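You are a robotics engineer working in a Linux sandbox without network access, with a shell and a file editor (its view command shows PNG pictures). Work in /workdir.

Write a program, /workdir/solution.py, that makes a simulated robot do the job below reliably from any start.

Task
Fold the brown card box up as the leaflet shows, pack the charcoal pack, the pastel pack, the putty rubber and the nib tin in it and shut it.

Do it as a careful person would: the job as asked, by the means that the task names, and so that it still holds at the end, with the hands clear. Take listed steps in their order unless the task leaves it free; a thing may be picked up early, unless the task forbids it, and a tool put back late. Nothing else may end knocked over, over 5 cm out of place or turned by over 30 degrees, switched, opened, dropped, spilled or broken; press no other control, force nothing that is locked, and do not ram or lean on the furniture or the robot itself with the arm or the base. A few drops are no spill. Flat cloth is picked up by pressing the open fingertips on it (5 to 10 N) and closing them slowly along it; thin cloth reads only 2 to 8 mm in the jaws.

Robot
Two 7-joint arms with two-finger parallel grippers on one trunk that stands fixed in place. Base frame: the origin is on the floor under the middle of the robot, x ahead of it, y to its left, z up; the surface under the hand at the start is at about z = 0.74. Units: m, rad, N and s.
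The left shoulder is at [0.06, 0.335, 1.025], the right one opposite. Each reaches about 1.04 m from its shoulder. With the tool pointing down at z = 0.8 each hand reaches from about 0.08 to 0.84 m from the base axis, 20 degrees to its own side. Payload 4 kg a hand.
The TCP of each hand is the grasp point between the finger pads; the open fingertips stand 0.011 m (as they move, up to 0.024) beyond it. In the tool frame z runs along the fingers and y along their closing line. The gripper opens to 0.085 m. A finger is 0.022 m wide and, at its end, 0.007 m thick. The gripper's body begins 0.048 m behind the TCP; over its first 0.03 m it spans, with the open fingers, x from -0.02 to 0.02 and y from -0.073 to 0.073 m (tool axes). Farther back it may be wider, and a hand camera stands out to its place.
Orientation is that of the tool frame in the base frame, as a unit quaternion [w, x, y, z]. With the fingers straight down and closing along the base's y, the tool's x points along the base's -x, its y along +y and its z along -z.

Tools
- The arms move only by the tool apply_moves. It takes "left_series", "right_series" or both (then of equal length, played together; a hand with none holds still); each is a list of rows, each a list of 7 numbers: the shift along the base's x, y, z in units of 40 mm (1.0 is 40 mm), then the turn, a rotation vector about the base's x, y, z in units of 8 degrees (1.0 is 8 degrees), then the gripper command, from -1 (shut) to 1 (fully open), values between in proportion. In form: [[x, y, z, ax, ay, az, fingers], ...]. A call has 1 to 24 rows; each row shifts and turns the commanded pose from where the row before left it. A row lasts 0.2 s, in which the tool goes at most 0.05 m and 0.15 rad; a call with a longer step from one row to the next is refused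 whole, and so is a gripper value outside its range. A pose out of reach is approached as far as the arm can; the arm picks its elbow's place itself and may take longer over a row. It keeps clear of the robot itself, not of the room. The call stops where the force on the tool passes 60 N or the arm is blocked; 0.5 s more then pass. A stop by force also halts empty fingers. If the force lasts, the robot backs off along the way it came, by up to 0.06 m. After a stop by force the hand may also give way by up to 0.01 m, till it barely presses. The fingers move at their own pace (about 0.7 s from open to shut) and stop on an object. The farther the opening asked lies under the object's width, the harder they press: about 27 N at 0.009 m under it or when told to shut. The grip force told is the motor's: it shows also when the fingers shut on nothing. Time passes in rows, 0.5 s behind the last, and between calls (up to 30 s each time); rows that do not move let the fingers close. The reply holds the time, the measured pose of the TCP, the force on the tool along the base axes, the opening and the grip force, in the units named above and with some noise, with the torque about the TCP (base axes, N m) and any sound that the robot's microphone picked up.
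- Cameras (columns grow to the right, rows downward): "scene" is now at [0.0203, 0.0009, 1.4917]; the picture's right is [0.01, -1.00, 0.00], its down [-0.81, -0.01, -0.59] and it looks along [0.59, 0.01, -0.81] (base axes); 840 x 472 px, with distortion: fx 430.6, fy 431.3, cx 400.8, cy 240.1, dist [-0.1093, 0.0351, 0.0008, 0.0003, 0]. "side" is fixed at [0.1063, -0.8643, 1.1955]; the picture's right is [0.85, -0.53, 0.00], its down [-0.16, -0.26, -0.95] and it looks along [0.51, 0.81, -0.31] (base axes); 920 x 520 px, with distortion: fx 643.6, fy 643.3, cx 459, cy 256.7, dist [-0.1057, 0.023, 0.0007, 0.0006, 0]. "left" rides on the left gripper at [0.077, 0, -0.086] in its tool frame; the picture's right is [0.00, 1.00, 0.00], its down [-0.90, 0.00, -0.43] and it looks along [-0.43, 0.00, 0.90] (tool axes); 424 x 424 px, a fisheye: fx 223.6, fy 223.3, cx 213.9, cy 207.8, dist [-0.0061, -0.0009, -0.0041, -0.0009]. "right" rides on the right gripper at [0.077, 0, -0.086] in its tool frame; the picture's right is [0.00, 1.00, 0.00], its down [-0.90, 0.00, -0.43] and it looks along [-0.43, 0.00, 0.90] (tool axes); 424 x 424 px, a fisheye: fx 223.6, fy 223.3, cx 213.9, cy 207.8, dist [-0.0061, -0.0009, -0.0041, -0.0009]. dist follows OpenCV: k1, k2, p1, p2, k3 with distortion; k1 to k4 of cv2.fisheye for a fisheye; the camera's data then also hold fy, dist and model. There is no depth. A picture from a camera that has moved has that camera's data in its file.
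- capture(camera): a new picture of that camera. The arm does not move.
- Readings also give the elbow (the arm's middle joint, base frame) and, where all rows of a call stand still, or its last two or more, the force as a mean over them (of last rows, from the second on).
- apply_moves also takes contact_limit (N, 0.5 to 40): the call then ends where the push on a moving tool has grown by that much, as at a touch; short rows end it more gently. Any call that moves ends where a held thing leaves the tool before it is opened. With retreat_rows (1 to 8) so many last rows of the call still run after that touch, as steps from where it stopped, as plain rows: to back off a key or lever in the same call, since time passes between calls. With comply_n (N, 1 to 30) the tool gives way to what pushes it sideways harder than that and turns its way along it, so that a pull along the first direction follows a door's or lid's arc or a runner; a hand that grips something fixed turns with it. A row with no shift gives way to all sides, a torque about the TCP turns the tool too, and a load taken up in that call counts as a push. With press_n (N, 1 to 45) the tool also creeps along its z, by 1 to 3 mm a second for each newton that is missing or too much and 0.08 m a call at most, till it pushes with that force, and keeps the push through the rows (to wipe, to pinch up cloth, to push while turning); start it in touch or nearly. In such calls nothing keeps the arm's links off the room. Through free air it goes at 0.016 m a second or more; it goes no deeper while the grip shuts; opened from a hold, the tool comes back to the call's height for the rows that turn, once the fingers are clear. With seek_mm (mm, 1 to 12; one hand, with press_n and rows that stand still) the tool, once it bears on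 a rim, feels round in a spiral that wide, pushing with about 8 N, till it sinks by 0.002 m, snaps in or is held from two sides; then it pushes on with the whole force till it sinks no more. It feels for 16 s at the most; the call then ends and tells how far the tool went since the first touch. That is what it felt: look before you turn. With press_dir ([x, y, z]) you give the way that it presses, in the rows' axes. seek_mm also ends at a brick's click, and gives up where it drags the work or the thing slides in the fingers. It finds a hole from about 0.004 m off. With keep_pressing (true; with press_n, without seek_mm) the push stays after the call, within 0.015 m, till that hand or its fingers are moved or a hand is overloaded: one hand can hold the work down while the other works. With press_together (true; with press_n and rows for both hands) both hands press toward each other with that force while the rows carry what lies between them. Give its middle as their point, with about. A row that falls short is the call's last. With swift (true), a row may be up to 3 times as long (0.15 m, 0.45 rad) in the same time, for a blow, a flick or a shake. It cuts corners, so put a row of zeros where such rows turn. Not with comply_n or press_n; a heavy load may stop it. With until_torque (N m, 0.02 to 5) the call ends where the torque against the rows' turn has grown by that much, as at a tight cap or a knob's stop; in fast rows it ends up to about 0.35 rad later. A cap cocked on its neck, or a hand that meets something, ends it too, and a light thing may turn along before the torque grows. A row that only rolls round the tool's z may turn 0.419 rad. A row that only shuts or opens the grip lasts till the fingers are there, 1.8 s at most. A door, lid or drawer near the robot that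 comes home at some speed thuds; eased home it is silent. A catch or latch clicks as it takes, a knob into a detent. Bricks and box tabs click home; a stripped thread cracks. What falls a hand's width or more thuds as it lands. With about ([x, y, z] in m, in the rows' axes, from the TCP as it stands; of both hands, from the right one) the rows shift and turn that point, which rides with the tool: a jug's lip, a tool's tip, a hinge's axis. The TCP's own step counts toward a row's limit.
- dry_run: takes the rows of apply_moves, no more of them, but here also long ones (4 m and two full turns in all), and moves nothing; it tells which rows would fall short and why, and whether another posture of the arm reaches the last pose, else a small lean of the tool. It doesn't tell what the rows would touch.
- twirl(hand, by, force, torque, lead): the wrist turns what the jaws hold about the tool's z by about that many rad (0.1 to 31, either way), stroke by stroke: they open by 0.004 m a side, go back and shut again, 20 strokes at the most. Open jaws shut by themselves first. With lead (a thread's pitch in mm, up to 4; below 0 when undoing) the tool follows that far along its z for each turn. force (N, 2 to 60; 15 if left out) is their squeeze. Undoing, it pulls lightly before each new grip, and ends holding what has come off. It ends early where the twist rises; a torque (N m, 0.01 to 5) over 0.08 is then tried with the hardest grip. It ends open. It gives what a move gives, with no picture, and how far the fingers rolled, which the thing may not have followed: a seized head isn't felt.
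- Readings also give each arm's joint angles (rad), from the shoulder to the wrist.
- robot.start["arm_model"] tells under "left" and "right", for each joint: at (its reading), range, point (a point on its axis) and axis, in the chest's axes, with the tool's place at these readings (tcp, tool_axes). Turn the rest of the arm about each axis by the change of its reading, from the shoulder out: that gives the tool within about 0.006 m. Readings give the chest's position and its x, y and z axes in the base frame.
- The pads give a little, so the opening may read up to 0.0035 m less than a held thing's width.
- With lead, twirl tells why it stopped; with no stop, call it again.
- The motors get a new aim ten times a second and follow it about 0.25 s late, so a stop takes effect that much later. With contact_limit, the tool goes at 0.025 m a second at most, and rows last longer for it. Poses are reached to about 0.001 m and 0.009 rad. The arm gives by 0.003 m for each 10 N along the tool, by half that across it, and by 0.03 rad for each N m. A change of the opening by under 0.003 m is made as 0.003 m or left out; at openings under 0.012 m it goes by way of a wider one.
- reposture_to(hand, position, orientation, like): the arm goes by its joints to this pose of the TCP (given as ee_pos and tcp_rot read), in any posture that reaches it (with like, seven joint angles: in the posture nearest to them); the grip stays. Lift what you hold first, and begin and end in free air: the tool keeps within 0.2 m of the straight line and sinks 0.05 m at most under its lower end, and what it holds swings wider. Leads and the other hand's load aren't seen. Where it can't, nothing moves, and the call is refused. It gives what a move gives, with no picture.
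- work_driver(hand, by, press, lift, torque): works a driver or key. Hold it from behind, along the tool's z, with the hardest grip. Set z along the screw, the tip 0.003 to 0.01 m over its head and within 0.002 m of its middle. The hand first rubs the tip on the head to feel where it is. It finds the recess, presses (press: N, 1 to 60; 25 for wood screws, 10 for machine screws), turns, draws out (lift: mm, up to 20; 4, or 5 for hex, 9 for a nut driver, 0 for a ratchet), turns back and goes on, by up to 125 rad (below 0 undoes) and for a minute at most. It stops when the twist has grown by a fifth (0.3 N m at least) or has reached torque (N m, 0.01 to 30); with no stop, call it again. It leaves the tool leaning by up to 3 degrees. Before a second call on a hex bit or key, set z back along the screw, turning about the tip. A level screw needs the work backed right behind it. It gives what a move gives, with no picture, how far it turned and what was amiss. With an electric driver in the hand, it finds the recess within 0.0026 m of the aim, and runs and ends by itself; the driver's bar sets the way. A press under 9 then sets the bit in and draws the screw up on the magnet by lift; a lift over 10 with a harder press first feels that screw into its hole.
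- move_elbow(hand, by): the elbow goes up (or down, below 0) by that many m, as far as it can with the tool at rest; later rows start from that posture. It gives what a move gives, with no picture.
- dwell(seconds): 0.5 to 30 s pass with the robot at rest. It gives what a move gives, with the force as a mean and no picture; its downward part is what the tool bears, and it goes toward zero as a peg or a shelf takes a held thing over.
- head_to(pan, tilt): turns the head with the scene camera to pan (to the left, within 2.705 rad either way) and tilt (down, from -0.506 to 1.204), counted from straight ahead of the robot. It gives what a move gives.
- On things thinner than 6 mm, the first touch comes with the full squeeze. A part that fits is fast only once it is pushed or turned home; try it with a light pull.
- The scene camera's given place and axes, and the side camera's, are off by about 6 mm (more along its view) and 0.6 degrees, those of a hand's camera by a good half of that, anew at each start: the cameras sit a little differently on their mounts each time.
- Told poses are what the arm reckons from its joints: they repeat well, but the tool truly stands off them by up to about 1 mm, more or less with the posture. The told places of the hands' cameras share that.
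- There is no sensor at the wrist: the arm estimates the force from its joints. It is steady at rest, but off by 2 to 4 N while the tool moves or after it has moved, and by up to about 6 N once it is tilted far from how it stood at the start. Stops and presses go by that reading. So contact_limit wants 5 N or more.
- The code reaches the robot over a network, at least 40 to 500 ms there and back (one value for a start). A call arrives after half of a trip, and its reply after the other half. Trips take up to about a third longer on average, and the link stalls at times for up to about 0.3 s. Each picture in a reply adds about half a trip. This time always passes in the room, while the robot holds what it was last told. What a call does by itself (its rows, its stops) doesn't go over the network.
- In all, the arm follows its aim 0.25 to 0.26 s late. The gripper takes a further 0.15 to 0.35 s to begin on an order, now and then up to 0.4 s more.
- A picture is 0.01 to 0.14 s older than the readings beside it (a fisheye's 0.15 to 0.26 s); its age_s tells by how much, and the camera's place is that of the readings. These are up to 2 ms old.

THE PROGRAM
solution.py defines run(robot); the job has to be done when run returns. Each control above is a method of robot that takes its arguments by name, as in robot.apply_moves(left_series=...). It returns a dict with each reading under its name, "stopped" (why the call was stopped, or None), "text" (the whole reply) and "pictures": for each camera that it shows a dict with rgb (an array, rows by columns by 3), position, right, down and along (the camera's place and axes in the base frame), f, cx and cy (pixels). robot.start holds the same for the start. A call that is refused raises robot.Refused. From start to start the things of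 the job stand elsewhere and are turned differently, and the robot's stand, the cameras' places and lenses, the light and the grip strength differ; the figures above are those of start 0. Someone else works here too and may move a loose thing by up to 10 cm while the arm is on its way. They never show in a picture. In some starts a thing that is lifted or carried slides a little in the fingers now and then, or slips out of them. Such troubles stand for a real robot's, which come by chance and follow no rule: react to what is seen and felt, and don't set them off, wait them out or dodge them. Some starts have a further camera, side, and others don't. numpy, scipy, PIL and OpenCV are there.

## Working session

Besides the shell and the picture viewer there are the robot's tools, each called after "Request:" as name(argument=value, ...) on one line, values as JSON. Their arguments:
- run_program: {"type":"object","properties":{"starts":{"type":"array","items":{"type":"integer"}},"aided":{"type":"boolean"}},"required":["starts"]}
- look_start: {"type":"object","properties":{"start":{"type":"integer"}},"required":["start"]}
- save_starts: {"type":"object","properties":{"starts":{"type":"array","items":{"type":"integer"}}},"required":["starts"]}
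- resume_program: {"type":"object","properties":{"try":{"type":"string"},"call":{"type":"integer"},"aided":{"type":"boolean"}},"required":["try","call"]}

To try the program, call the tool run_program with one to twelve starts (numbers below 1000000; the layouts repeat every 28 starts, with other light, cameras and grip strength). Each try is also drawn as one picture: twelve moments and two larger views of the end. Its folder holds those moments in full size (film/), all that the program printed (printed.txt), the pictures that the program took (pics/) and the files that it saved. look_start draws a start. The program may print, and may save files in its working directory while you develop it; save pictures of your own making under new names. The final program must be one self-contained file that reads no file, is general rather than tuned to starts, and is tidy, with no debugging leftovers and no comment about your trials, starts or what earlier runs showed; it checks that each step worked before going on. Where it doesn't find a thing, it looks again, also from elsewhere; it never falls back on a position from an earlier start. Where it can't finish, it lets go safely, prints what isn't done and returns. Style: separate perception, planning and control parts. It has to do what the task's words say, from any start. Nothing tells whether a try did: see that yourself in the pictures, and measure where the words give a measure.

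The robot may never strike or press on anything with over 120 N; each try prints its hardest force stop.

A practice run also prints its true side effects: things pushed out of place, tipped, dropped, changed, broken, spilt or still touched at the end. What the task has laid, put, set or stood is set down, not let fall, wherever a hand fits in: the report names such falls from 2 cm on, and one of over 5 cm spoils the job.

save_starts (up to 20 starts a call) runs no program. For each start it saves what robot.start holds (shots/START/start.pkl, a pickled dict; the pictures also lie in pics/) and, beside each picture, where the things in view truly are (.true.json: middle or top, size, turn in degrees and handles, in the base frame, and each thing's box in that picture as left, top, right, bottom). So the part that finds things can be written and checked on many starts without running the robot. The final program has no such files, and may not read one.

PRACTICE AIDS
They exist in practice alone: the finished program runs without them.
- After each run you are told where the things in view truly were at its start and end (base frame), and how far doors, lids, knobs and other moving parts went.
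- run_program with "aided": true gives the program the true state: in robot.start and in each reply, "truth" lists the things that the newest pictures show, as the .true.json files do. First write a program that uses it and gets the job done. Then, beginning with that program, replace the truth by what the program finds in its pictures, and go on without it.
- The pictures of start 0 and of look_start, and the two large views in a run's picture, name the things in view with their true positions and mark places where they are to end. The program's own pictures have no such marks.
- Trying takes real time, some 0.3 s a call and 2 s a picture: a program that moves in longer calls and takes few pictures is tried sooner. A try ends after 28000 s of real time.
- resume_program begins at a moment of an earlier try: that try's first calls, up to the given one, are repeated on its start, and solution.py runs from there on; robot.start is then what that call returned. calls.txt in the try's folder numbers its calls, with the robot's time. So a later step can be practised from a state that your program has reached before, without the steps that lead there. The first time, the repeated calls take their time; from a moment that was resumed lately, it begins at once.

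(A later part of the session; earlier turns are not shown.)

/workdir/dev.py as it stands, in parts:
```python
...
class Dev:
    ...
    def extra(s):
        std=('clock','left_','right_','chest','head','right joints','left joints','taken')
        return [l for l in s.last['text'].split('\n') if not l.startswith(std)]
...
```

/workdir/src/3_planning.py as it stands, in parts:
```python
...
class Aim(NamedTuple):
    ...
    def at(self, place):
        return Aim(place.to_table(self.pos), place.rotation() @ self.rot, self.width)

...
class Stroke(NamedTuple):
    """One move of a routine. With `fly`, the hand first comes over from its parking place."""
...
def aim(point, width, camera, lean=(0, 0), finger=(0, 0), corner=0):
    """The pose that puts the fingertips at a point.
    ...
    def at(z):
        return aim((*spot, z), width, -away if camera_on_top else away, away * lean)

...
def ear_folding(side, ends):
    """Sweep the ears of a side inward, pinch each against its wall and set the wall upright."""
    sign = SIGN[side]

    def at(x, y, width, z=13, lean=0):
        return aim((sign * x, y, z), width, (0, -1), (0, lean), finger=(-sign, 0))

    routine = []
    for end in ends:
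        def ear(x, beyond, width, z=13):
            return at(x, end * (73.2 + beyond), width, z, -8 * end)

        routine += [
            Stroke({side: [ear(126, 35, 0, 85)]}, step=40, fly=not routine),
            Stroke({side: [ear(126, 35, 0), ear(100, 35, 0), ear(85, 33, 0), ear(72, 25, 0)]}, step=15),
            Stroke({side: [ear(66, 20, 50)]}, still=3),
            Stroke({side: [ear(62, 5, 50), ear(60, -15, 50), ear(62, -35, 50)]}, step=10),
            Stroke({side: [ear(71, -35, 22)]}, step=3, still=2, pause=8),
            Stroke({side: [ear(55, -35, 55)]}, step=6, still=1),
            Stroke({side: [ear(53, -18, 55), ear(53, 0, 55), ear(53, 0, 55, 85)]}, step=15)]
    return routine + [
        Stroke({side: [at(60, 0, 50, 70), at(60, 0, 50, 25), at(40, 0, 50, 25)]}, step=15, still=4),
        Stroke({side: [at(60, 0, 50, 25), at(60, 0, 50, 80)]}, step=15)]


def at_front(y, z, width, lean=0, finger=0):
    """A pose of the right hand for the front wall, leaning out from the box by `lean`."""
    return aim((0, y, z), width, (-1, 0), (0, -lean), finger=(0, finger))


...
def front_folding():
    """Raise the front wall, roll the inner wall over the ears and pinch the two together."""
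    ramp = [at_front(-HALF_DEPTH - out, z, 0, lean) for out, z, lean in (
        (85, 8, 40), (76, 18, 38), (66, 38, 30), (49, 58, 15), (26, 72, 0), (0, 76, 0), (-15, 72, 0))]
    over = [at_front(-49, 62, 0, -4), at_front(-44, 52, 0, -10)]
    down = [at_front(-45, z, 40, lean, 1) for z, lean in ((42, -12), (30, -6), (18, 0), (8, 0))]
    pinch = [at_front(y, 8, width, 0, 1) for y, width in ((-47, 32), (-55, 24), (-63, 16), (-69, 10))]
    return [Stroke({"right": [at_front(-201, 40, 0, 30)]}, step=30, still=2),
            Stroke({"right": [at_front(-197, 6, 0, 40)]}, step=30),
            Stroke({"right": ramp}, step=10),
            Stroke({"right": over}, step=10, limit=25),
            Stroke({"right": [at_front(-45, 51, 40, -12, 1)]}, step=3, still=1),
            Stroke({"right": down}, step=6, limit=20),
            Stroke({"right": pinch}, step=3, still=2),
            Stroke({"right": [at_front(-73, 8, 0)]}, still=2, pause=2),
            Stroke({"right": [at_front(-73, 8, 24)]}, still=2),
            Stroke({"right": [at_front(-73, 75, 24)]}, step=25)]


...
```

```bash
cd /workdir; ls runs/031_start15; cut -c1-190 runs/031_start15/log.txt | head -120
```

```text
calls.txt
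film
film.png
log.txt
pics
printed.txt
records.pkl
solution.py
state_fold_ears.pkl
state_lock_front.pkl
state_raise_sides.pkl
mounts [-0.8 -1.9 -2.1 -0.1  0.3 -0.2] [ 0.5  5.4 -2.9 -0.  -0.2 -0.3] [ 1.1  0.6  8.3  0.   0.3 -0.1]
survey 29 [510.1 106.1 -95.7]  err [-0.  -0.8 -0.5] {} 
# raise_sides 29
== raise the left side 29
   31 fly r [ 34.9  -0.2 109.5] w60 F[-0.6  0.  -0.2]  [-0.1  1.  -1.1  1.6  0.8  0.7  0.3]
glance 33 [510.  106.  -95.8]  err [-0.7 -1.4 -0.4] {} 
   34  r [35.2 -0.5 11.9] w60 F[ 0.3 -0.3  0.1]  
   35 press r [35.2  1.5  7.7] w62 F[ 5.4 -2.7 30.5]  
   37 fly l [-126.6   -0.5  112.7] w40 F[-0.7  0.2 -0.4]  [-0.5  0.9 -1.2  1.7  0.8  1.2 -0.8]
glance 39 [510.  106.8 -95.6]  err [ 0.3 -0.9 -0.6] {} 
   40  l [-126.9    0.2   12.8] w40 F[-0.5 -0.4  0.4]  
   41  l [-116.3    1.8    3.1] w42 F[-16.5   0.5   7.4]  
   42  l [-102.6    1.7   36. ] w42 F[-12.7  -0.7   6. ] LS=45 
   43  l [-126.3   -0.2    4.4] w40 F[ 0.1 -0.3  0.6] LS=14 
   45  l [-46.1   1.   29.5] w41 F[-7.3 -2.6  9.5] LS=146 LBE=-27 LFE=-27 
   46  l [-89.5   0.2  78.6] w40 F[ 1.1 -0.6  0.2] LS=86 LBE=-12 LFE=-12 
   ! 49 stopped in row 3 (right hand): the held thing left the tool; the commanded pose is now the measured one 
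look 54 [510.1 105.9 -95.6]  err [ 0.7 -1.4 -0.6] {'LS': (86, 86)} 
== slide the box 54
   57 fly l [-90.8  -0.4 109.6] w50 F[-0.9 -0.4 -1.1]  [-0.4  1.  -1.2  1.6  1.   1.3  2.2]
glance 59 [510.  105.7 -95.7]  err [ 0.6 -1.4 -0.4] {} 
   60  l [-91.8  -0.5  21.5] w50 F[-1.  -0.3  1.8]  
   61  l [-91.1  -0.4  21.8] w3 F[-1.3 -0.6  0.3] LS=90 
   62  l [-184.5  -73.9   23.2] w3 F[-0.8 -0.5  0.9]  
   63  l [-184.6  -73.7   22. ] w3 F[-0.1 -0.5  0.6]  
   64  l [-184.4  -73.7   21.9] w32 F[ 0.4 -0.3  0.8] LS=86 
   65  l [-184.9  -73.5   90.9] w32 F[0.5 0.4 0.8]  
look 70 [455.3 205.4 -90.4]  err [ 0.9 -1.1 -0.1] {} 
== raise the right side 70
   73 fly l [-34.7   0.1 109. ] w60 F[0.8 0.1 0.8]  [-0.9  0.9 -1.1  1.9  0.4  0.7  1.3]
glance 75 [455.4 205.4 -90.3]  err [ 1.9 -1.3 -0.3] {} 
   76  l [-34.6   0.4  11.3] w60 F[ 0.1 -0.1  0.7]  
   77 press l [-34.4   1.3   8.5] w62 F[ 0.3 -3.2 32.6]  
   79 fly r [127.3  -0.1 112.2] w40 F[-0.1  0.1  0. ]  [ 0.2  1.  -1.1  1.4  0.9  1.2  1.7]
glance 81 [455.6 205.2 -90.2]  err [ 0.2 -0.6 -0.3] {} 
   82  r [126.8  -0.1  12.1] w40 F[ 0.9 -0.3  0.1]  
   83  r [116.3   0.7   2.6] w43 F[18.5 -2.4  9. ]  
   84  r [102.6   1.4  35. ] w42 F[14.1 -0.2  5.6] RS=43 
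   85  r [127.1  -0.1   4.7] w40 F[-1.1 -0.   1.1] RS=14 
   87  r [45.7  0.1 29.5] w41 F[7.8 0.2 7.8] RS=144 RBE=-23 RFE=-23 
   88  r [89.8 -0.7 78.7] w40 F[ 0.6  0.6 -1.8] RS=85 RBE=-9 RFE=-9 
   ! 91 stopped in row 2 (left hand): the held thing left the tool; the commanded pose is now the measured one 
look 96 [455.7 207.1 -90.1]  err [ 0.8 -0.3 -0.2] {'RS': (85, 86)} 
# fold_ears 96
== fold the left ears in 96
   98 fly r [ 35.1  -0.1 109.6] w60 F[-0.   1.  -0.6]  [ 0.1  1.1 -1.1  1.5  0.9  0.7  0.2]
glance 100 [455.8 207.2 -90. ]  err [-0.6 -1.1 -0.4] {} 
   101  r [35.1 -0.3 12. ] w60 F[ 0.9 -0.1 -0.7]  
   102 press r [34.1  0.3  7.9] w61 F[ 0.9 -1.3 12.4]  
   105 fly l [-126.2  108.2   85.2] w0 F[-0.7  0.1 -1. ]  [-0.7  0.9 -1.1  1.7  1.   1.   2.3]
glance 107 [456.4 207.8 -89.8]  err [ 0.7 -0.8 -0.5] {} 
   108  l [-82.  103.9  15.8] w0 F[-15.6   8.7   1.2] BW=-3 LID=2 LS=98 LBE=32 
look 115 [454.7 203.1 -90.8]  err [ 0.9 -0.5 -0.7] {'LS': (86, 87), 'LBE': (17, -11), 'LFE': (-12, -11)} BW=0 LID=-0 LS=86 LBE=17
   117 fly r [ 35.2  -0.6 109.9] w62 F[-1.1  1.7 -0.8]  [ 0.1  1.  -1.1  1.5  0.9  0.7  0.2]
glance 119 [454.6 203.2 -90.9]  err [-1.  -1.2 -0.6] {} 
   120  r [34.7 -0.4 12.3] w62 F[ 0.2  0.4 -0.3]  
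   121 press r [34.1  1.2  8.2] w61 F[ 1.6 -0.5 13.6]  
   124 fly l [-125.1  107.2   85.7] w0 F[-0.9  0.2 -0.7]  [-0.6  0.9 -1.1  1.7  1.   1.   2.3]
glance 126 [454.8 203.6 -91.2]  err [ 0.4 -0.6 -0.2] {} 
   127  l [-80.4 103.   15.2] w0 F[-12.4   8.3   3.5] BW=-4 LID=3 LS=98 LBE=38 
   ! 129 stopped in row 3 (right hand): the held thing left the tool; the commanded pose is now the measured one 
look 134 [452.4 199.9 -91.6]  err [-0.3  0.5 -0.2] {'LS': (86, 87), 'LBE': (19, 22), 'LFE': (-12, -11)} BW=0 LID=-0 LS=86 LBE=19
   136 fly r [ 35.4  -0.2 109.7] w61 F[-0.4  0.9 -0.3]  [ 0.1  1.  -1.1  1.6  0.9  0.7  0.1]
glance 138 [452.4 200.  -91.5]  err [-0.7 -1.3 -0.4] {} 
   139  r [35.6 -0.1 12.1] w61 F[-0.2  0.6 -0.8]  
   140 press r [34.7  1.9  7.8] w62 F[-0.   0.9 12.2]  
   143 fly l [-125.2  108.4   85.9] w0 F[-1.5 -0.2 -0.6]  [-0.6  0.9 -1.2  1.7  1.1  1.   2.3]
glance 145 [451.6 200.2 -91.5]  err [ 0.7 -0.6 -0.2] {} 
   146  l [-79.1 103.5  15. ] w0 F[-11.7   8.2   0.4] BW=-4 LID=3 LS=98 LBE=38 
   147  l [-95.5 100.7  16.3] w49 F[-7.8 11.2  2. ] FW=2 BW=-6 LID=5 LS=100 
   ! 148 stopped in row 8 (right hand): the held thing left the tool; the commanded pose is now the measured one 
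   149  l [-87.1  38.4  13.9] w50 F[-1.4  2.4  0.7] BW=0 LID=0 LS=92 LBE=71 
   151  l [-82.1  38.6  13.3] w22 F[-2.4  1.8 -0.5] LS=89 LBE=61 
   152  l [-89.2  41.   13.8] w53 F[-9.1  3.5  2. ] LS=92 LBE=63 
   153  l [-80.8  72.8  84.8] w55 F[-1.2  0.1 -0.6] LS=86 LBE=35 
   154  l [-126.4 -108.    85.1] w0 F[-0.5  0.8  0.1]  
   155  l [-72.8 -97.6  13.1] w0 F[-0.7 -1.2 -0.1]  
   156  l [-93.  -93.6  12.2] w50 F[-2.6 -2.8  1. ] LS=94 
   157  l [-93.  -42.   12.2] w49 F[-9.2 -7.6  1.2]  
   159  l [-82.5 -38.   12.5] w22 F[-1.  -0.1  0. ] LS=92 
   160  l [-91.  -38.4  14. ] w54 F[-16.1  -0.7   5.6] BW=-3 LID=2 LS=98 
look 167 [415.9 161.  -83.9]  err [ 23.1  47.7 -13.4] {'LS': (86, 86), 'LBE': (34, 19), 'LFE': (-12, -12)} BW=0 LID=-0 LS=86
   169 fly r [ 35.2  -0.5 110. ] w60 F[-0.8  1.1 -0.4]  [ 0.   1.  -1.1  1.7  0.8  0.6  0.3]
glance 171 [415.8 161.  -84. ]  err [ 0.  -0.7 -0.4] {} 
   172  r [34.4  0.1 12.1] w60 F[-0.1 -0.2  0.1]  
   173 press r [33.7  1.3  7.9] w60 F[ 1.4  1.2 13.9]  
   176 fly l [-126.3  108.2   85.3] w0 F[-1.8 -1.  -0.1]  [-0.6  0.9 -1.2  1.9  1.1  1.   2. ]
glance 178 [415.6 162.  -84. ]  err [ 0.3 -1.  -0.3] {} 
   179  l [-73.3  99.5  13. ] w0 F[-3.4  2.5 -1.7] LS=92 LBE=66 
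   180  l [-91.5  93.9  13.1] w50 F[ 0.9  1.3 -0.9] LS=90 LBE=83 
   181  l [-87.   38.2  13.1] w50 F[ 0.5  0.4 -0.4] LS=83 LBE=148 
   183  l [-82.5  38.4  13.3] w22 F[-0.8  0.2 -0.5] LS=89 LBE=159 
   184  l [-82.1  37.8  13.2] w56 F[0.  0.4 0.4] LS=85 LBE=138 
   185  l [-80.7  73.6  85.9] w56 F[-1.1  0.7 -0.5] LS=81 LBE=91 
   186  l [-126.3 -108.3   85.3] w0 F[-0.7  0.3 -0.1]  
   187  l [ -74.8 -100.1   12.6] w0 F[-7.4 -2.4  0.3] FW=-0 LS=92 LFE=65 
   188  l [-90.8 -92.8  13.4] w50 F[-0.   0.5  0.9] LS=89 LFE=85 
   189  l [-86.9 -37.6  12.9] w50 F[-0.3 -0.7 -0.4] LS=84 LFE=148 
   191  l [-82.2 -37.9  12.6] w21 F[-1.3 -0.9  0. ] LS=89 LFE=159 
   192  l [-82.5 -38.1  12.8] w56 F[-0.8 -0.5  0.7] LS=85 LFE=142 
   193  l [-80.8 -73.4  85.4] w56 F[-1.  -0.6 -1. ] LS=82 LFE=95 
   194  l [-65.8  -0.1  24.8] w52 F[-3.   0.8 -0.9] LS=91 
   195  l [-85.6  -0.6  80.6] w52 F[-1.3  0.3 -1.5] LS=86 
   ! 198 stopped in row 3 (right hand): the held thing left the tool; the commanded pose is now the measured one 
look 203 [416.1 161.  -84.1]  err [ 0.5  0.3 -0.3] {'LS': (86, 87), 'LBE': (90, 93), 'LFE': (95, 92)} 
== fold the right ears in 203
   206 fly l [-34.8   0.1 109.9] w60 F[-1.1 -0.1 -0.8]  [-0.8  0.8 -1.1  2.1  0.4  0.5  1. ]
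glance 208 [416.2 161.  -84. ]  err [ 1.4  0.1 -0.4] {} 
   209  l [-34.7   0.5  11.7] w60 F[ 1.1 -0.  -0.4]  
   210 press l [-34.8   0.3   8.8] w61 F[ 1.  -0.9 15.4]  
   212 fly r [125.7 108.7  85.2] w0 F[-1.  -0.1  0.4]  [ 0.3  1.  -1.   1.3  1.   1.2  1.9]
glance 214 [416.2 161.  -84. ]  err [-0.8 -0.1 -0.1] {} 
   215  r [ 80.8 106.3  14.4] w0 F[11.6  9.3  2.4] BW=-2 LID=2 RS=98 RBE=30 
   ! 217 stopped in row 3 (left hand): the held thing left the tool; the commanded pose is now the measured one 
look 222 [414.1 165.3 -82.2]  err [ 0.5 -0.2 -0.5] {'RS': (85, 85), 'RBE': (14, -5), 'RFE': (-9, -9)} BW=0 LID=-0 RS=85 RBE=14
   225 fly l [-35.1   0.  110.3] w60 F[ 0.4 -0.4  0.4]  [-0.9  0.8 -1.1  2.2  0.4  0.5  1. ]
glance 227 [414.  165.4 -82.3]  err [-3.1 -0.9 -0.3] {} 
   228  l [-34.8  -0.   11.5] w60 F[-1.1 -1.1  0.8]  
   229 press l [-34.5   0.3   8.6] w61 F[ 0.3 -1.6 14.1]  
   231 fly r [125.8 108.5  84.7] w0 F[-0.   0.5  0.1]  [ 0.3  1.1 -1.   1.3  1.   1.2  1.9]
```

```bash
cd /workdir; cut -c1-170 runs/031_start15/log.txt | sed -n '/# lock_front/,$p' | head -60
```

```text
# lock_front 282
== slide the box 282
   285 fly l [ 91.2   0.3 109.7] w50 F[-1.1 -0.1 -0.1]  [-0.2  0.9 -1.3  2.   0.9  1.2  1.6]
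glance 287 [365.8 195.2 -90. ]  err [-0.4 -0.6 -0.2] {} 
   288  l [91.2  0.2 21.9] w50 F[-0.9 -0.8  1.1]  
   289  l [91.2  0.6 21.5] w3 F[-0.4 -0.2  0.1] RS=90 
   291  l [-45.7 147.   22.6] w3 F[0.  0.  0.5]  
   292  l [-45.9 146.5  21.4] w3 F[0.1 0.3 1.1]  
   293  l [-45.9 146.4  22.5] w32 F[0.  0.4 0.8] RS=86 
   294  l [-46.  146.6  90.9] w32 F[ 0.5 -0.   0.3]  
look 299 [420.6 240.6  -0.3]  err [ 0.1  1.5 -0.2] {} 
== lock the front wall 299
   302 fly l [ -0.2  34.5 110.1] w50 F[ 0.2  0.8 -0.8]  [-0.9  0.8 -1.2  2.   0.5  0.8 -2. ]
glance 304 [420.8 240.6  -0.2]  err [-0.1 -0.7 -0.3] {} 
   305  l [ 0.3 34.9 11.8] w50 F[-0.4 -0.1  0.1]  
   306 press l [ 0.7 34.7  6.5] w52 F[-2.9 -0.8 34.9]  
   308 fly r [  -0.7 -155.6  114.6] w61 F[ 0.2  1.1 -0.1]  [ 0.2  1.  -1.1  1.5  0.9  1.2  1.7]
glance 310 [420.8 240.6  -0.2]  err [-0.7  0.7 -0.4] {} 
   311  r [   0.5 -155.3   14.3] w61 F[ 0.3  1.2 -0.5]  
   312  r [   1.2 -143.8    3.6] w63 F[ -1.8 -16.3   7.6]  
   313  r [   1.1 -107.8   49. ] w61 F[ 0.7 -4.   5.4] WT=13 IW=68 
   314  r [  -0.3 -172.2   48.5] w60 F[ 0.8  1.8 -0.1] WT=2 IW=31 
   315  r [  -0.8 -200.4   40.1] w0 F[ 1.   0.9 -1.2]  
   316  r [  -0.7 -196.     6.2] w0 F[ 1.   0.4 -0.9]  
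   317  r [ -1.  -61.1  73.7] w0 F[ 0.7 -2.6  2.7] FW=83 WT=9 IW=53 
   318  r [  1.1 -44.3  61. ] w0 F[ -3.1 -11.3  14.1] FW=91 WT=14 IW=68 LFE=95 
   319  r [  0.7 -63.1  58.1] w40 F[0.8 1.1 2.4] IW=81 
   320  r [ -0.9 -63.8   8.9] w40 F[-0.2  4.   2.8] WT=11 IW=126 LFE=90 RFE=90 
   321  r [ -2.  -70.1   3.2] w26 F[ 2.3 15.  -3.4] WT=26 IW=128 
   ! 325 stopped in row 3 (left hand): the held thing left the tool; the commanded pose is now the measured one 
look 330 [420.7 237.7  -0.7]  err [-0.2  1.8 -0.3] {'FW': (51, 0)} FW=51 WT=14 IW=72
   333 fly l [ -0.2  34.9 110.1] w50 F[-0.2  0.4  1.4]  [-0.9  0.8 -1.2  2.   0.5  0.8 -2. ]
glance 335 [420.8 237.8  -0.7]  err [ 0.  -0.7 -0.2] {} 
   336  l [-0.9 34.7 11.7] w50 F[ 0.3  0.2 -0.1]  
   337 press l [-0.4 34.9  6.6] w53 F[-2.9  2.  35.4]  
   339 fly r [   0.1 -155.8  114.2] w61 F[ 0.8  0.5 -0.8]  [ 0.2  1.  -1.1  1.5  0.9  1.1  1.7]
glance 341 [421.2 237.8  -0.7]  err [-1.2 -0.8 -0.4] {} 
   342  r [   0.1 -155.1   13.7] w61 F[-0.3  0.3  0.4]  
   343  r [   1.9 -133.1    8.5] w61 F[-1.7 -5.3 10.1] FW=72 IW=74 
   344  r [   0.6 -106.8   47.2] w61 F[ 1.2 -2.5 -0.9] FW=91 IW=72 LFE=91 
   345  r [  -0.3 -172.8   48.3] w61 F[-0.2  0.4 -0.7] FW=52 
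   346  r [   0.5 -200.9   40.5] w0 F[-0.9  0.7 -1.9]  
   347  r [  -0.3 -196.5    6.7] w0 F[ 0.6  0.9 -0.2]  
   348  r [  1.  -61.8  71.9] w0 F[ 0.2 -0.2 -0.1]  
   349  r [  2.9 -44.4  59.5] w0 F[-2.3 -9.9 10.4]  
   350  r [ -0.3 -64.8  54.9] w40 F[-0.4 -0.4 -0.4] FW=42 WT=12 IW=62 
   351  r [  0.4 -65.    7.8] w40 F[-0.5 -0.9  1.6] FW=8 WT=16 IW=96 
   352  r [  0.8 -74.6   7.2] w10 F[-0.   1.3  0.7] FW=21 WT=12 IW=66 
   354  r [  1.  -73.8   7.8] w0 F[0.5 0.7 0.5] FW=24 
   355  r [  1.2 -72.9   8.3] w24 F[1.3 0.9 1. ] FW=22 IW=60 
   356  r [  0.1 -73.6  74.7] w24 F[ 0.3 -0.1 -0.7] FW=24 
   357  r [  0.6 -73.5  74.8] w0 F[ 0.4 -0.3 -0.3]  
   358  r [  0.8 -73.   40.5] w0 F[-0.4 -0.1  1.1]  
   359  r [  0.4 -72.8  74.5] w0 F[-0.1 -1.  -0.3]  
   ! 362 stopped in row 3 (left hand): the held thing left the tool; the commanded pose is now the measured one 
look 367 [421.6 237.6  -0.8]  err [-0.3  2.7 -0.3] {'FW': (24, 90)} 
   370 fly l [ -0.7  34.8 110.2] w50 F[0.3 0.6 0.7]  [-0.9  0.8 -1.2  2.   0.5  0.8 -2. ]
glance 372 [421.6 237.6  -1. ]  err [-0.3 -0.6  0. ] {} 
   373  l [-0.6 34.4 12. ] w50 F[0.2 0.5 1.2]  
   374 press l [-0.  34.5  6.7] w52 F[-3.3  1.2 36.8]  
```

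```bash
cd /workdir; cat runs/023_start15/printed.txt runs/024_start15/printed.txt | cut -c1-200; sed -n '/^def run/,$p' runs/024_start15/solution.py; cut -c1-150 runs/031_start15/log.txt | sed -n '120,160p'
```

```text
hold [ 0.8 35.5  6.2] [-3.2 -5.3 34.6]
in [  -1.  -174.6    0.6] [  1.6 -12.2   4.2] 61.2  box[0 0 1] -96 
lift72 [  -1.1 -141.5   46.8] [ 3.2 -6.8  6.9] 60.4 WT=24 IW=49 box[0 1 1] -96 
rel [  -0.6 -201.3   39.8] [-0.1  0.8  1.3] 58.8 WT=7 IW=20 box[0 1 1] -96 
up [ -0.2 -61.5  72.6] [-1.3 -0.9  3.1] 0.0 WT=17 FW=89 IW=34 box[0 0 1] -96 
level [ -1.6 -46.5  59. ] [ 3.2 -7.9 12.1] 0.0 LFE=98 RFE=95 WT=35 FW=91 IW=47 box[0 0 1] -96 
open [ -0.5 -42.3  52.9] [-0.5  2.5  3.6] 40.8 LFE=94 RFE=93 WT=46 IW=49 box[0 0 1] -96 
down [ -0.2 -42.8  44.7] [-0.2  0.5  3.6] 40.8 WT=56 IW=51 box[0 0 1] -96 
down [ -0.2 -43.   32.6] [-0.2  0.6  4.9] 41.2 RS=87 WT=65 IW=61 box[0 0 1] -96 
down [  0.2 -44.   18.7] [0.8 1.6 3.1] 40.8 RS=88 LFE=91 LS=88 RFE=91 WT=79 FW=89 box[0 0 1] -96 
down [ -0.1 -43.1   8.2] [0.9 3.1 2.1] 41.2 LFE=89 RFE=89 WT=82 FW=87 box[0 0 1] -96 
close [ -0.  -54.6   6. ] [ 1.9 -4.7 -0.1] 24.4 LFE=90 RFE=90 WT=81 FW=89 IW=80 box[0 0 1] -96 
close [ -0.4 -56.1   7.9] [ 1.7 -0.4  0.9] 22.8 IW=81 box[0 0 1] -96 
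close [ -0.5 -63.4   8. ] [1.  2.  2.3] 15.6 LFE=90 RFE=90 WT=73 IW=99 box[0 0 1] -96 
close [ -0.5 -68.3   8.2] [-0.   4.   1.6] 10.4 WT=70 IW=109 box[1 0 1] -96 
close [ -0.5 -69.4   8.1] [1.8 1.4 2.4] 9.2 WT=72 box[1 0 1] -96 
open [ -0.4 -61.4   7.8] [-0.   0.4  0.6] 24.4 IW=107 box[1 0 1] -96 
up [ -0.5 -61.1 100.7] [-0.   0.4 -1.4] 24.4  box[1 0 1] -96 
  STOP stopped in row 2 (left hand): the held thing left the tool; the commanded pose is now the measured one
end t284  box[1 0 1] -96 
WT=72 IW=107 FW=90 LFE=90 RFE=90 RBE=93 LBE=93 RS=88 LS=88 box[0 0 1] -96
press [  0.1 -72.5  55.6] [0.5 0.7 0.3] 0.0  box[0 0 1] -96 
press [ -0.4 -72.6  51.3] [ 0.7 -0.4  5.2] 0.0 WT=73 IW=105 box[0 0 2] -96 
press [ -0.3 -72.   50.4] [ 2.2 -1.  10.9] 0.0 WT=80 IW=99 box[0 0 2] -96 ['heard: click, click']
press [ -0.3 -71.5  50.2] [ 5.  -1.2 16.8] 0.0  box[0 0 1] -96 
press [ -0.4 -71.4  50.1] [ 7.4 -2.5 23.5] 0.0  box[0 0 1] -96 
clock: 299.8
left_ee_pos: [0.4199, 0.4065, 0.9105]
left_tcp_rot: [0.0, 0.708, -0.707, 0.001]
left_contact_force: [0.0, 0.1, -0.9]
left_wrist_torque: [-0.26, -0.13, 0.04]
left_width: 0.0484
left_grasp_force: 0.0
left_joint angles: [-0.838, 0.45, -0.846, 1.946, 0.415, 0.929, 1.354]
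left_elbow: [0.174, 0.4681, 1.4059]
right_ee_pos: [0.4418, 0.1145, 0.8137]
right_tcp_rot: [0.002, 0.743, 0.67, 0.003]
right_contact_force: [-3.2, -7.1, 23.5]
right_wrist_torque: [-0.06, 0.2, -0.04]
right_width: 0.0
right_grasp_force: 22.2
right_joint angles: [0.384, 1.194, -1.187, 1.253, 1.087, 1.353, -0.042]
right_elbow: [0.4241, -0.1931, 1.1848]
right joints allow a turn about the tool's z of: [4.189, -3.142]
chest position: [-0.0002, -0.0001, 1.025]
chest axes: [[1.0, 0.0, 0.0004], [0.0, 1.0, 0.0002], [-0.0004, -0.0002, 1.0]]
head pan, tilt: [0.204, 1.201] ['stopped', 'text', 'clock', 'left_ee_pos', 'left_tcp_rot', 'left_contact_force', 'left_wrist_torque', 'left_width', 'left_grasp_force', 'left_joint angles', 'left_elbow
up [  0.3 -72.3  90.4] [-0.4 -0.6 -0.4] 0.0  box[0 0 2] -96 
def run(robot):
    d=Dev(robot); d.cap(); d.box(); print(d.ang())
    h='right'
    park(d,'left')
    rr=lambda t,w=0:print(t,d.tip(h,(0,0,tipz(w))),d.force(h),round(d.last[h+'_width']*1000,1),d.ang(),d.extra() or '')
    def C(x,y,z,w=0): return d.P((x,y,z),(0,0,-1),(-1,0,0),(0,0,tipz(w)))
    d.go(right=C(0,-72,90),gr=-1,still=2)
    for z in (55,48,44,40,36):
        d.go(right=C(0,-72,z),step=8,still=1); rr('press')
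    print(d.last['text'], [k for k in d.last])
    d.go(right=C(0,-72,90)); rr('up')
    travel(d,h,d.P((0,-40,40),(0,0,-1),(0,1,0)),85); d.cap('right')
    rise(d,h)
   231 fly r [125.8 108.5  84.7] w0 F[-0.   0.5  0.1]  [ 0.3  1.1 -1.   1.3  1.   1.2  1.9]
glance 233 [414.2 165.4 -82.1]  err [ 0.4  0.1 -0.3] {} 
   234  r [ 78.7 104.9  14.3] w0 F[9.3 7.8 2.1] BW=-3 LID=2 RS=98 RBE=34 
   235  r [ 96.2 100.6  15.4] w49 F[5.1 9.  2.7] BW=-5 LBE=88 RS=100 
   236  r [93.3 46.8 14.6] w49 F[ 7.3 12.5  1.6] BW=-2 LBE=61 RS=95 RBE=41 
   ! 237 stopped in row 4 (left hand): the held thing left the tool; the commanded pose is now the measured one 
   239  r [84.  40.4 12.7] w22 F[ 2.5  4.8 -0.8] BW=-0 LID=0 RS=93 RBE=46 
   240  r [92.9 43.5 14.1] w53 F[15.6  5.   5.3] BW=-3 LID=2 RS=95 
   ! 242 stopped in row 3 (left hand): the held thing left the tool; the commanded pose is now the measured one 
look 247 [366.7 193.4 -90.6]  err [ 52.3 -27.3   8.3] {'RS': (85, 85), 'RBE': (24, 14), 'RFE': (-9, -9)} BW=0 LID=-0 LBE=71 RS=85 RBE=24
   250 fly l [-35.   -0.3 110.1] w60 F[ 0.3 -0.1  0.7]  [-1.   0.8 -1.3  2.2  0.5  0.6  1.1]
glance 252 [366.8 193.4 -90.5]  err [ 0.6 -0.2 -0.4] {} 
   253  l [-34.6  -0.6  12.1] w60 F[-0.4 -0.2  0.8]  
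   254 press l [-35.5  -0.7   8.7] w62 F[-0.9 -1.3 15. ]  
   256 fly r [126.9 108.3  85.1] w0 F[-0.1  0.5  0.6]  [ 0.3  1.  -1.1  1.4  1.   1.2  1.6]
glance 258 [366.2 193.6 -90.5]  err [-0.5  0.3 -0.2] {} 
   259  r [ 77.1 103.6  13.4] w0 F[8.2 5.8 0.2] RS=93 RBE=53 
   260  r [92.1 94.1 13.1] w50 F[-0.8  1.3  0. ] RS=91 RBE=81 
   261  r [87.4 38.4 13.4] w50 F[-0.7  1.8  0. ] RS=82 RBE=149 
   263  r [83.2 39.  13.1] w22 F[ 0.6  1.1 -0.6] RS=86 RBE=159 
   264  r [83.  38.8 12.8] w56 F[-0.4  0.3  1.2] RS=84 RBE=140 
   265  r [80.9 73.7 85.4] w56 F[ 0.3  1.1 -0.6] RS=80 RBE=94 
   266  r [ 126.6 -107.9   85. ] w0 F[ 0.8  1.2 -0.4]  
   267  r [  73.8 -100.2   12.7] w0 F[ 5.4 -2.6  1.6] RS=92 RFE=65 
   268  r [ 91.8 -92.7  12.8] w50 F[-0.2 -0.9 -0.3] RS=88 RFE=85 
   269  r [ 87.6 -37.2  12.7] w51 F[ 0.  -1.9 -0.6] RS=83 RFE=149 
   271  r [ 82.5 -37.1  12.5] w22 F[ 1.8 -0.4 -1.8] RS=88 RFE=159 
   272  r [ 82.6 -37.4  12.3] w55 F[ 0.6  0.3 -0.3] RS=85 RFE=143 
   273  r [ 81.1 -72.9  85. ] w55 F[ 0.1  0.6 -1.6] RS=81 RFE=95 
   274  r [66.   0.9 24. ] w50 F[2.3 1.5 0.3] RS=92 
   275  r [84.7  0.6 79.6] w50 F[-0.   0.2 -1.2] RS=86 
look 282 [365.7 195.1 -90.1]  err [ 0.2  0.  -0.2] {'RS': (86, 85), 'RBE': (94, 91), 'RFE': (95, 94)} LFE=90
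# lock_front 282
== slide the box 282
   285 fly l [ 91.2   0.3 109.7] w50 F[-1.1 -0.1 -0.1]  [-0.2  0.9 -1.3  2.   0.9  1.2  1.6]
glance 287 [365.8 195.2 -90. ]  err [-0.4 -0.6 -0.2] {} 
   288  l [91.2  0.2 21.9] w50 F[-0.9 -0.8  1.1]  
   289  l [91.2  0.6 21.5] w3 F[-0.4 -0.2  0.1] RS=90 
   291  l [-45.7 147.   22.6] w3 F[0.  0.  0.5]  
   292  l [-45.9 146.5  21.4] w3 F[0.1 0.3 1.1]  
   293  l [-45.9 146.4  22.5] w32 F[0.  0.4 0.8] RS=86 
```

```bash
cd /workdir; python3 - <<'E'
p='/workdir/src/3_planning.py'; s=open(p).read()
s=s.replace('''    def at(x, y, width, z=13, lean=0):
        return aim((sign * x, y, z), width, (0, -1), (0, lean), finger=(-sign, 0))
''','''    def at(x, y, width, z=13, lean=(0, 0)):
        return aim((sign * x, y, z), width, (0, -1), lean, finger=(-sign, 0))
''')
s=s.replace('''        def ear(x, beyond, width, z=13):
            return at(x, end * (73.2 + beyond), width, z, -8 * end)
''','''        def ear(x, beyond, width, z=13, outward=0):
            return at(x, end * (73.2 + beyond), width, z, (sign * outward, -8 * end))

        sweep = [ear(x, beyond, 0, 11, 18) for x, beyond in ((122, 35), (100, 35), (85, 33), (72, 25))]
''')
s=s.replace('''            Stroke({side: [ear(126, 35, 0, 85)]}, step=40, fly=not routine),
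            Stroke({side: [ear(126, 35, 0), ear(100, 35, 0), ear(85, 33, 0), ear(72, 25, 0)]}, step=15),
            Stroke({side: [ear(66, 20, 50)]}, still=3),
''','''            Stroke({side: [ear(122, 35, 0, 85, 18)]}, step=40, fly=not routine),
            Stroke({side: sweep}, step=15, limit=11),
            Stroke({side: [ear(66, 20, 50)]}, still=3, limit=8),
''')
s=s.replace('''    down = [at_front(-45, z, 40, lean, 1) for z, lean in ((42, -12), (30, -6), (18, 0), (8, 0))]
    pinch = [at_front(y, 8, width, 0, 1) for y, width in ((-47, 32), (-55, 24), (-63, 16), (-69, 10))]
''','''    down = [at_front(-45, 42, 40, -12, 1), at_front(-45, 31, 35, -4, 1)]
    pinch = [at_front(y, z, width, 0, 1) for y, z, width in (
        (-49, 23, 28), (-55, 17, 21), (-62, 12, 14), (-69, 8, 6))]
''')
s=s.replace('''            Stroke({"right": pinch}, step=3, still=2),''','''            Stroke({"right": pinch[:1]}, step=3, still=1, limit=30),
            Stroke({"right": pinch[1:2]}, step=3, still=1, limit=30),
            Stroke({"right": pinch[2:3]}, step=3, still=1, limit=30),
            Stroke({"right": pinch[3:]}, step=3, still=1, limit=30),''')
open(p,'w').write(s)
E
cat > build.py <<'E'
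"""python3 build.py [dev|lib] [from=RUN:step] [last=step] [real] [extra.py]"""
import sys,glob
args=sys.argv[1:]; opt=dict(a.split('=') for a in args if '=' in a)
parts=[open(f).read().rstrip('\n')+'\n' for f in sorted(glob.glob('/workdir/src/[0-9]_*.py'))]
if 'dev' in args:
    parts.append(open('/workdir/src/dev.py').read())
    if 'from' in opt:
        run,step=opt['from'].split(':'); raw=open(glob.glob(f'/workdir/runs/{run}*/state_{step}.pkl')[0],'rb').read()
        import pickle; print('call',pickle.loads(raw)['call'])
        parts.append(f'DEV.update(first="{step}",state="{raw.hex()}")\n')
    if 'last' in opt: parts.append(f'DEV.update(last="{opt["last"]}")\n')
    if 'real' in args: parts.append('DEV.update(truth=False)\n')
parts+=[open(f).read() for f in args if f.endswith('.py')]
open('/workdir/lib.py' if 'lib' in args else '/workdir/solution.py','w').write('\n\n'.join(parts))
E
python3 build.py dev; tail -3 runs/031_start15/calls.txt
```

```text
424 956.5 s apply_moves
425 956.6 s capture
426 959.4 s apply_moves
```

Request:
run_program(starts=[9,0], aided=true)

```text
start 9: the program ran to its end; ended at 875 s after 343 calls; force stops 0; side effects: none; picture: runs/032_start9/film.png
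truly, at the start (base frame, m): brown card box middle [0.384, 0.215, 0.741], turned -66.0 degrees; charcoal pack middle [0.555, 0.027, 0.757], turned -18.0 degrees; brown card box inside top [0.386, 0.216, 0.743], turned -66.0 degrees; pastel pack middle [0.529, -0.038, 0.757], turned -21.0 degrees; putty rubber middle [0.503, -0.103, 0.756], turned -23.0 degrees; nib tin middle [0.477, -0.168, 0.757], turned -22.0 degrees; goods board middle [0.515, -0.073, 0.744], turned -22.0 degrees; brown card box back wall middle [0.476, 0.256, 0.741], turned to -0.0 degrees (shut 90.0, open 0.0); brown card box right back ear middle [0.522, 0.151, 0.741], turned to 0.0 degrees (shut 90.0, open 0.0); brown card box lid middle [0.563, 0.294, 0.741], turned to 0.0 degrees (shut 90.0, open 0.0); brown card box right lid wing middle [0.608, 0.2, 0.741], turned to 0.0 degrees (shut 90.0, open 0.0); brown card box right side middle [0.431, 0.11, 0.741], turned to 0.0 degrees (shut 90.0, open 0.0); brown card box left back ear middle [0.429, 0.361, 0.741], turned to 0.0 degrees (shut 90.0, open 0.0); brown card box left lid wing middle [0.523, 0.392, 0.741], turned to 0.0 degrees (shut 90.0, open 0.0); brown card box left side middle [0.337, 0.321, 0.741], turned to 0.0 degrees (shut 90.0, open 0.0); brown card box lid flap middle [0.645, 0.331, 0.741], turned to 0.0 degrees (shut 90.0, open 0.0)
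truly, at the end (base frame, m): brown card box middle [0.372, 0.253, 0.742], turned 0.0 degrees; charcoal pack middle [0.555, 0.027, 0.757], turned -18.0 degrees; brown card box inside top [0.372, 0.255, 0.743], turned 0.0 degrees; pastel pack middle [0.529, -0.038, 0.757], turned -21.0 degrees; putty rubber middle [0.503, -0.103, 0.756], turned -23.0 degrees; nib tin middle [0.477, -0.168, 0.757], turned -22.0 degrees; brown card box right back ear middle [0.438, 0.325, 0.767], turned to 93.9 degrees (shut 90.0, open 0.0); brown card box lid middle [0.372, 0.449, 0.742], turned to -0.0 degrees (shut 90.0, open 0.0); brown card box back wall middle [0.372, 0.354, 0.742], turned to 0.0 degrees (shut 90.0, open 0.0); brown card box left back ear middle [0.305, 0.325, 0.766], turned to 93.7 degrees (shut 90.0, open 0.0); brown card box right lid wing middle [0.477, 0.451, 0.742], turned to 0.0 degrees (shut 90.0, open 0.0); brown card box lid flap middle [0.372, 0.539, 0.741], turned to 0.0 degrees (shut 90.0, open 0.0); brown card box right side middle [0.465, 0.253, 0.765], turned to 86.1 degrees (shut 90.0, open 0.0); brown card box left lid wing middle [0.267, 0.452, 0.742], turned to 0.4 degrees (shut 90.0, open 0.0); brown card box left side middle [0.279, 0.253, 0.765], turned to 86.5 degrees (shut 90.0, open 0.0); brown card box right front ear middle [0.435, 0.182, 0.767], turned to 94.6 degrees (shut 90.0, open 0.0)
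truly, parts that move: brown card box back wall turns from 90 (shut) to 0 (open) degrees: -0 at the start, -0.3 to -0 on the way, 0 at the end; brown card box right back ear turns from 90 (shut) to 0 (open) degrees: 0 at the start, -25.3 to 158.2 on the way, 93.9 at the end; brown card box lid turns from 90 (shut) to 0 (open) degrees: 0 at the start, 0 to 0.1 on the way, -0 at the end; brown card box right lid wing turns from 90 (shut) to 0 (open) degrees: 0 at the start, 0 to 0 on the way, 0 at the end; brown card box right side turns from 90 (shut) to 0 (open) degrees: 0 at the start, 0 to 145.2 on the way, 86.1 at the end; brown card box left back ear turns from 90 (shut) to 0 (open) degrees: 0 at the start, -27.3 to 158.2 on the way, 93.7 at the end; brown card box left lid wing turns from 90 (shut) to 0 (open) degrees: 0 at the start, 0 to 0.4 on the way, 0.4 at the end; brown card box left side turns from 90 (shut) to 0 (open) degrees: 0 at the start, 0 to 145.9 on the way, 86.5 at the end
Not done: could not lock the front wall.

start 0: the program ran to its end; ended at 496 s after 199 calls; force stops 1, the hardest at 62 N; side effects: none; picture: runs/032_start0/film.png
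truly, at the start (base frame, m): brown card box middle [0.567, 0.183, 0.741], turned 38.0 degrees; charcoal pack middle [0.645, -0.137, 0.757], turned -78.0 degrees; brown card box inside top [0.566, 0.184, 0.743], turned 38.0 degrees; pastel pack middle [0.576, -0.148, 0.757], turned -80.0 degrees; putty rubber middle [0.506, -0.159, 0.756], turned -82.0 degrees; nib tin middle [0.437, -0.169, 0.757], turned -81.0 degrees; goods board middle [0.538, -0.154, 0.744], turned -81.0 degrees; brown card box left back ear middle [0.415, 0.19, 0.741], turned to 0.0 degrees (shut 90.0, open 0.0); brown card box left side middle [0.476, 0.112, 0.741], turned to 0.0 degrees (shut 90.0, open 0.0); box leaflet middle [0.862, -0.276, 0.873], turned -85.0 degrees; brown card box back wall middle [0.505, 0.262, 0.741], turned to -0.0 degrees (shut 90.0, open 0.0); brown card box left lid wing middle [0.362, 0.274, 0.741], turned to 0.0 degrees (shut 90.0, open 0.0); brown card box lid middle [0.446, 0.336, 0.741], turned to 0.0 degrees (shut 90.0, open 0.0); brown card box left front ear middle [0.54, 0.031, 0.741], turned to -0.0 degrees (shut 90.0, open 0.0); brown card box front wall middle [0.629, 0.104, 0.741], turned to -0.0 degrees (shut 90.0, open 0.0); brown card box wall top middle [0.646, 0.083, 0.741], turned to -0.0 degrees (shut 90.0, open 0.0)
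truly, at the end (base frame, m): brown card box middle [0.501, 0.184, 0.742], turned -63.0 degrees; charcoal pack middle [0.645, -0.137, 0.757], turned -78.0 degrees; brown card box inside top [0.503, 0.185, 0.743], turned -63.0 degrees; pastel pack middle [0.576, -0.148, 0.757], turned -80.0 degrees; putty rubber middle [0.506, -0.159, 0.756], turned -82.0 degrees; nib tin middle [0.437, -0.169, 0.757], turned -81.0 degrees; brown card box left back ear middle [0.522, 0.3, 0.777], turned to 93.7 degrees (shut 90.0, open 0.0); brown card box left side middle [0.451, 0.282, 0.756], turned to 37.5 degrees (shut 90.0, open 0.0); brown card box left front ear middle [0.359, 0.235, 0.755], turned to -1.2 degrees (shut 90.0, open 0.0); goods board middle [0.538, -0.154, 0.744], turned -81.0 degrees; brown card box left lid wing middle [0.629, 0.368, 0.742], turned to 0.0 degrees (shut 90.0, open 0.0); brown card box back wall middle [0.59, 0.23, 0.742], turned to 0.0 degrees (shut 90.0, open 0.0); brown card box front wall middle [0.412, 0.138, 0.742], turned to 0.0 degrees (shut 90.0, open 0.0); brown card box wall top middle [0.388, 0.126, 0.742], turned to -0.1 degrees (shut 90.0, open 0.0); brown card box inner wall middle [0.364, 0.114, 0.742], turned to -0.0 degrees (shut 90.0, open 0.0); brown card box lid middle [0.675, 0.273, 0.742], turned to 0.0 degrees (shut 90.0, open 0.0)
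truly, parts that move: brown card box left back ear turns from 90 (shut) to 0 (open) degrees: 0 at the start, -13.7 to 158 on the way, 93.7 at the end; brown card box left side turns from 90 (shut) to 0 (open) degrees: 0 at the start, 0 to 141.1 on the way, 37.5 at the end; brown card box back wall turns from 90 (shut) to 0 (open) degrees: -0 at the start, -0.2 to 5.7 on the way, 0 at the end; brown card box left lid wing turns from 90 (shut) to 0 (open) degrees: 0 at the start, 0 to 0 on the way, 0 at the end; brown card box lid turns from 90 (shut) to 0 (open) degrees: 0 at the start, 0 to 0.3 on the way, 0 at the end; brown card box left front ear turns from 90 (shut) to 0 (open) degrees: -0 at the start, -13.7 to 0.6 on the way, -1.2 at the end; brown card box front wall turns from 90 (shut) to 0 (open) degrees: -0 at the start, -0 to 2.2 on the way, 0 at the end; brown card box wall top turns from 90 (shut) to 0 (open) degrees: -0 at the start, -0.1 to -0 on the way, -0.1 at the end
Trying to fold the left ears in: stopped in row 7 (left hand): the force on the tool passed its limit at 62 N (the readings are from after the stop); the commanded pose is now the measured one.
Trying to fold the left ears in: the left hand is 8 mm off its aim and feels 15 N.
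Not done: could not fold the left ears in.
```

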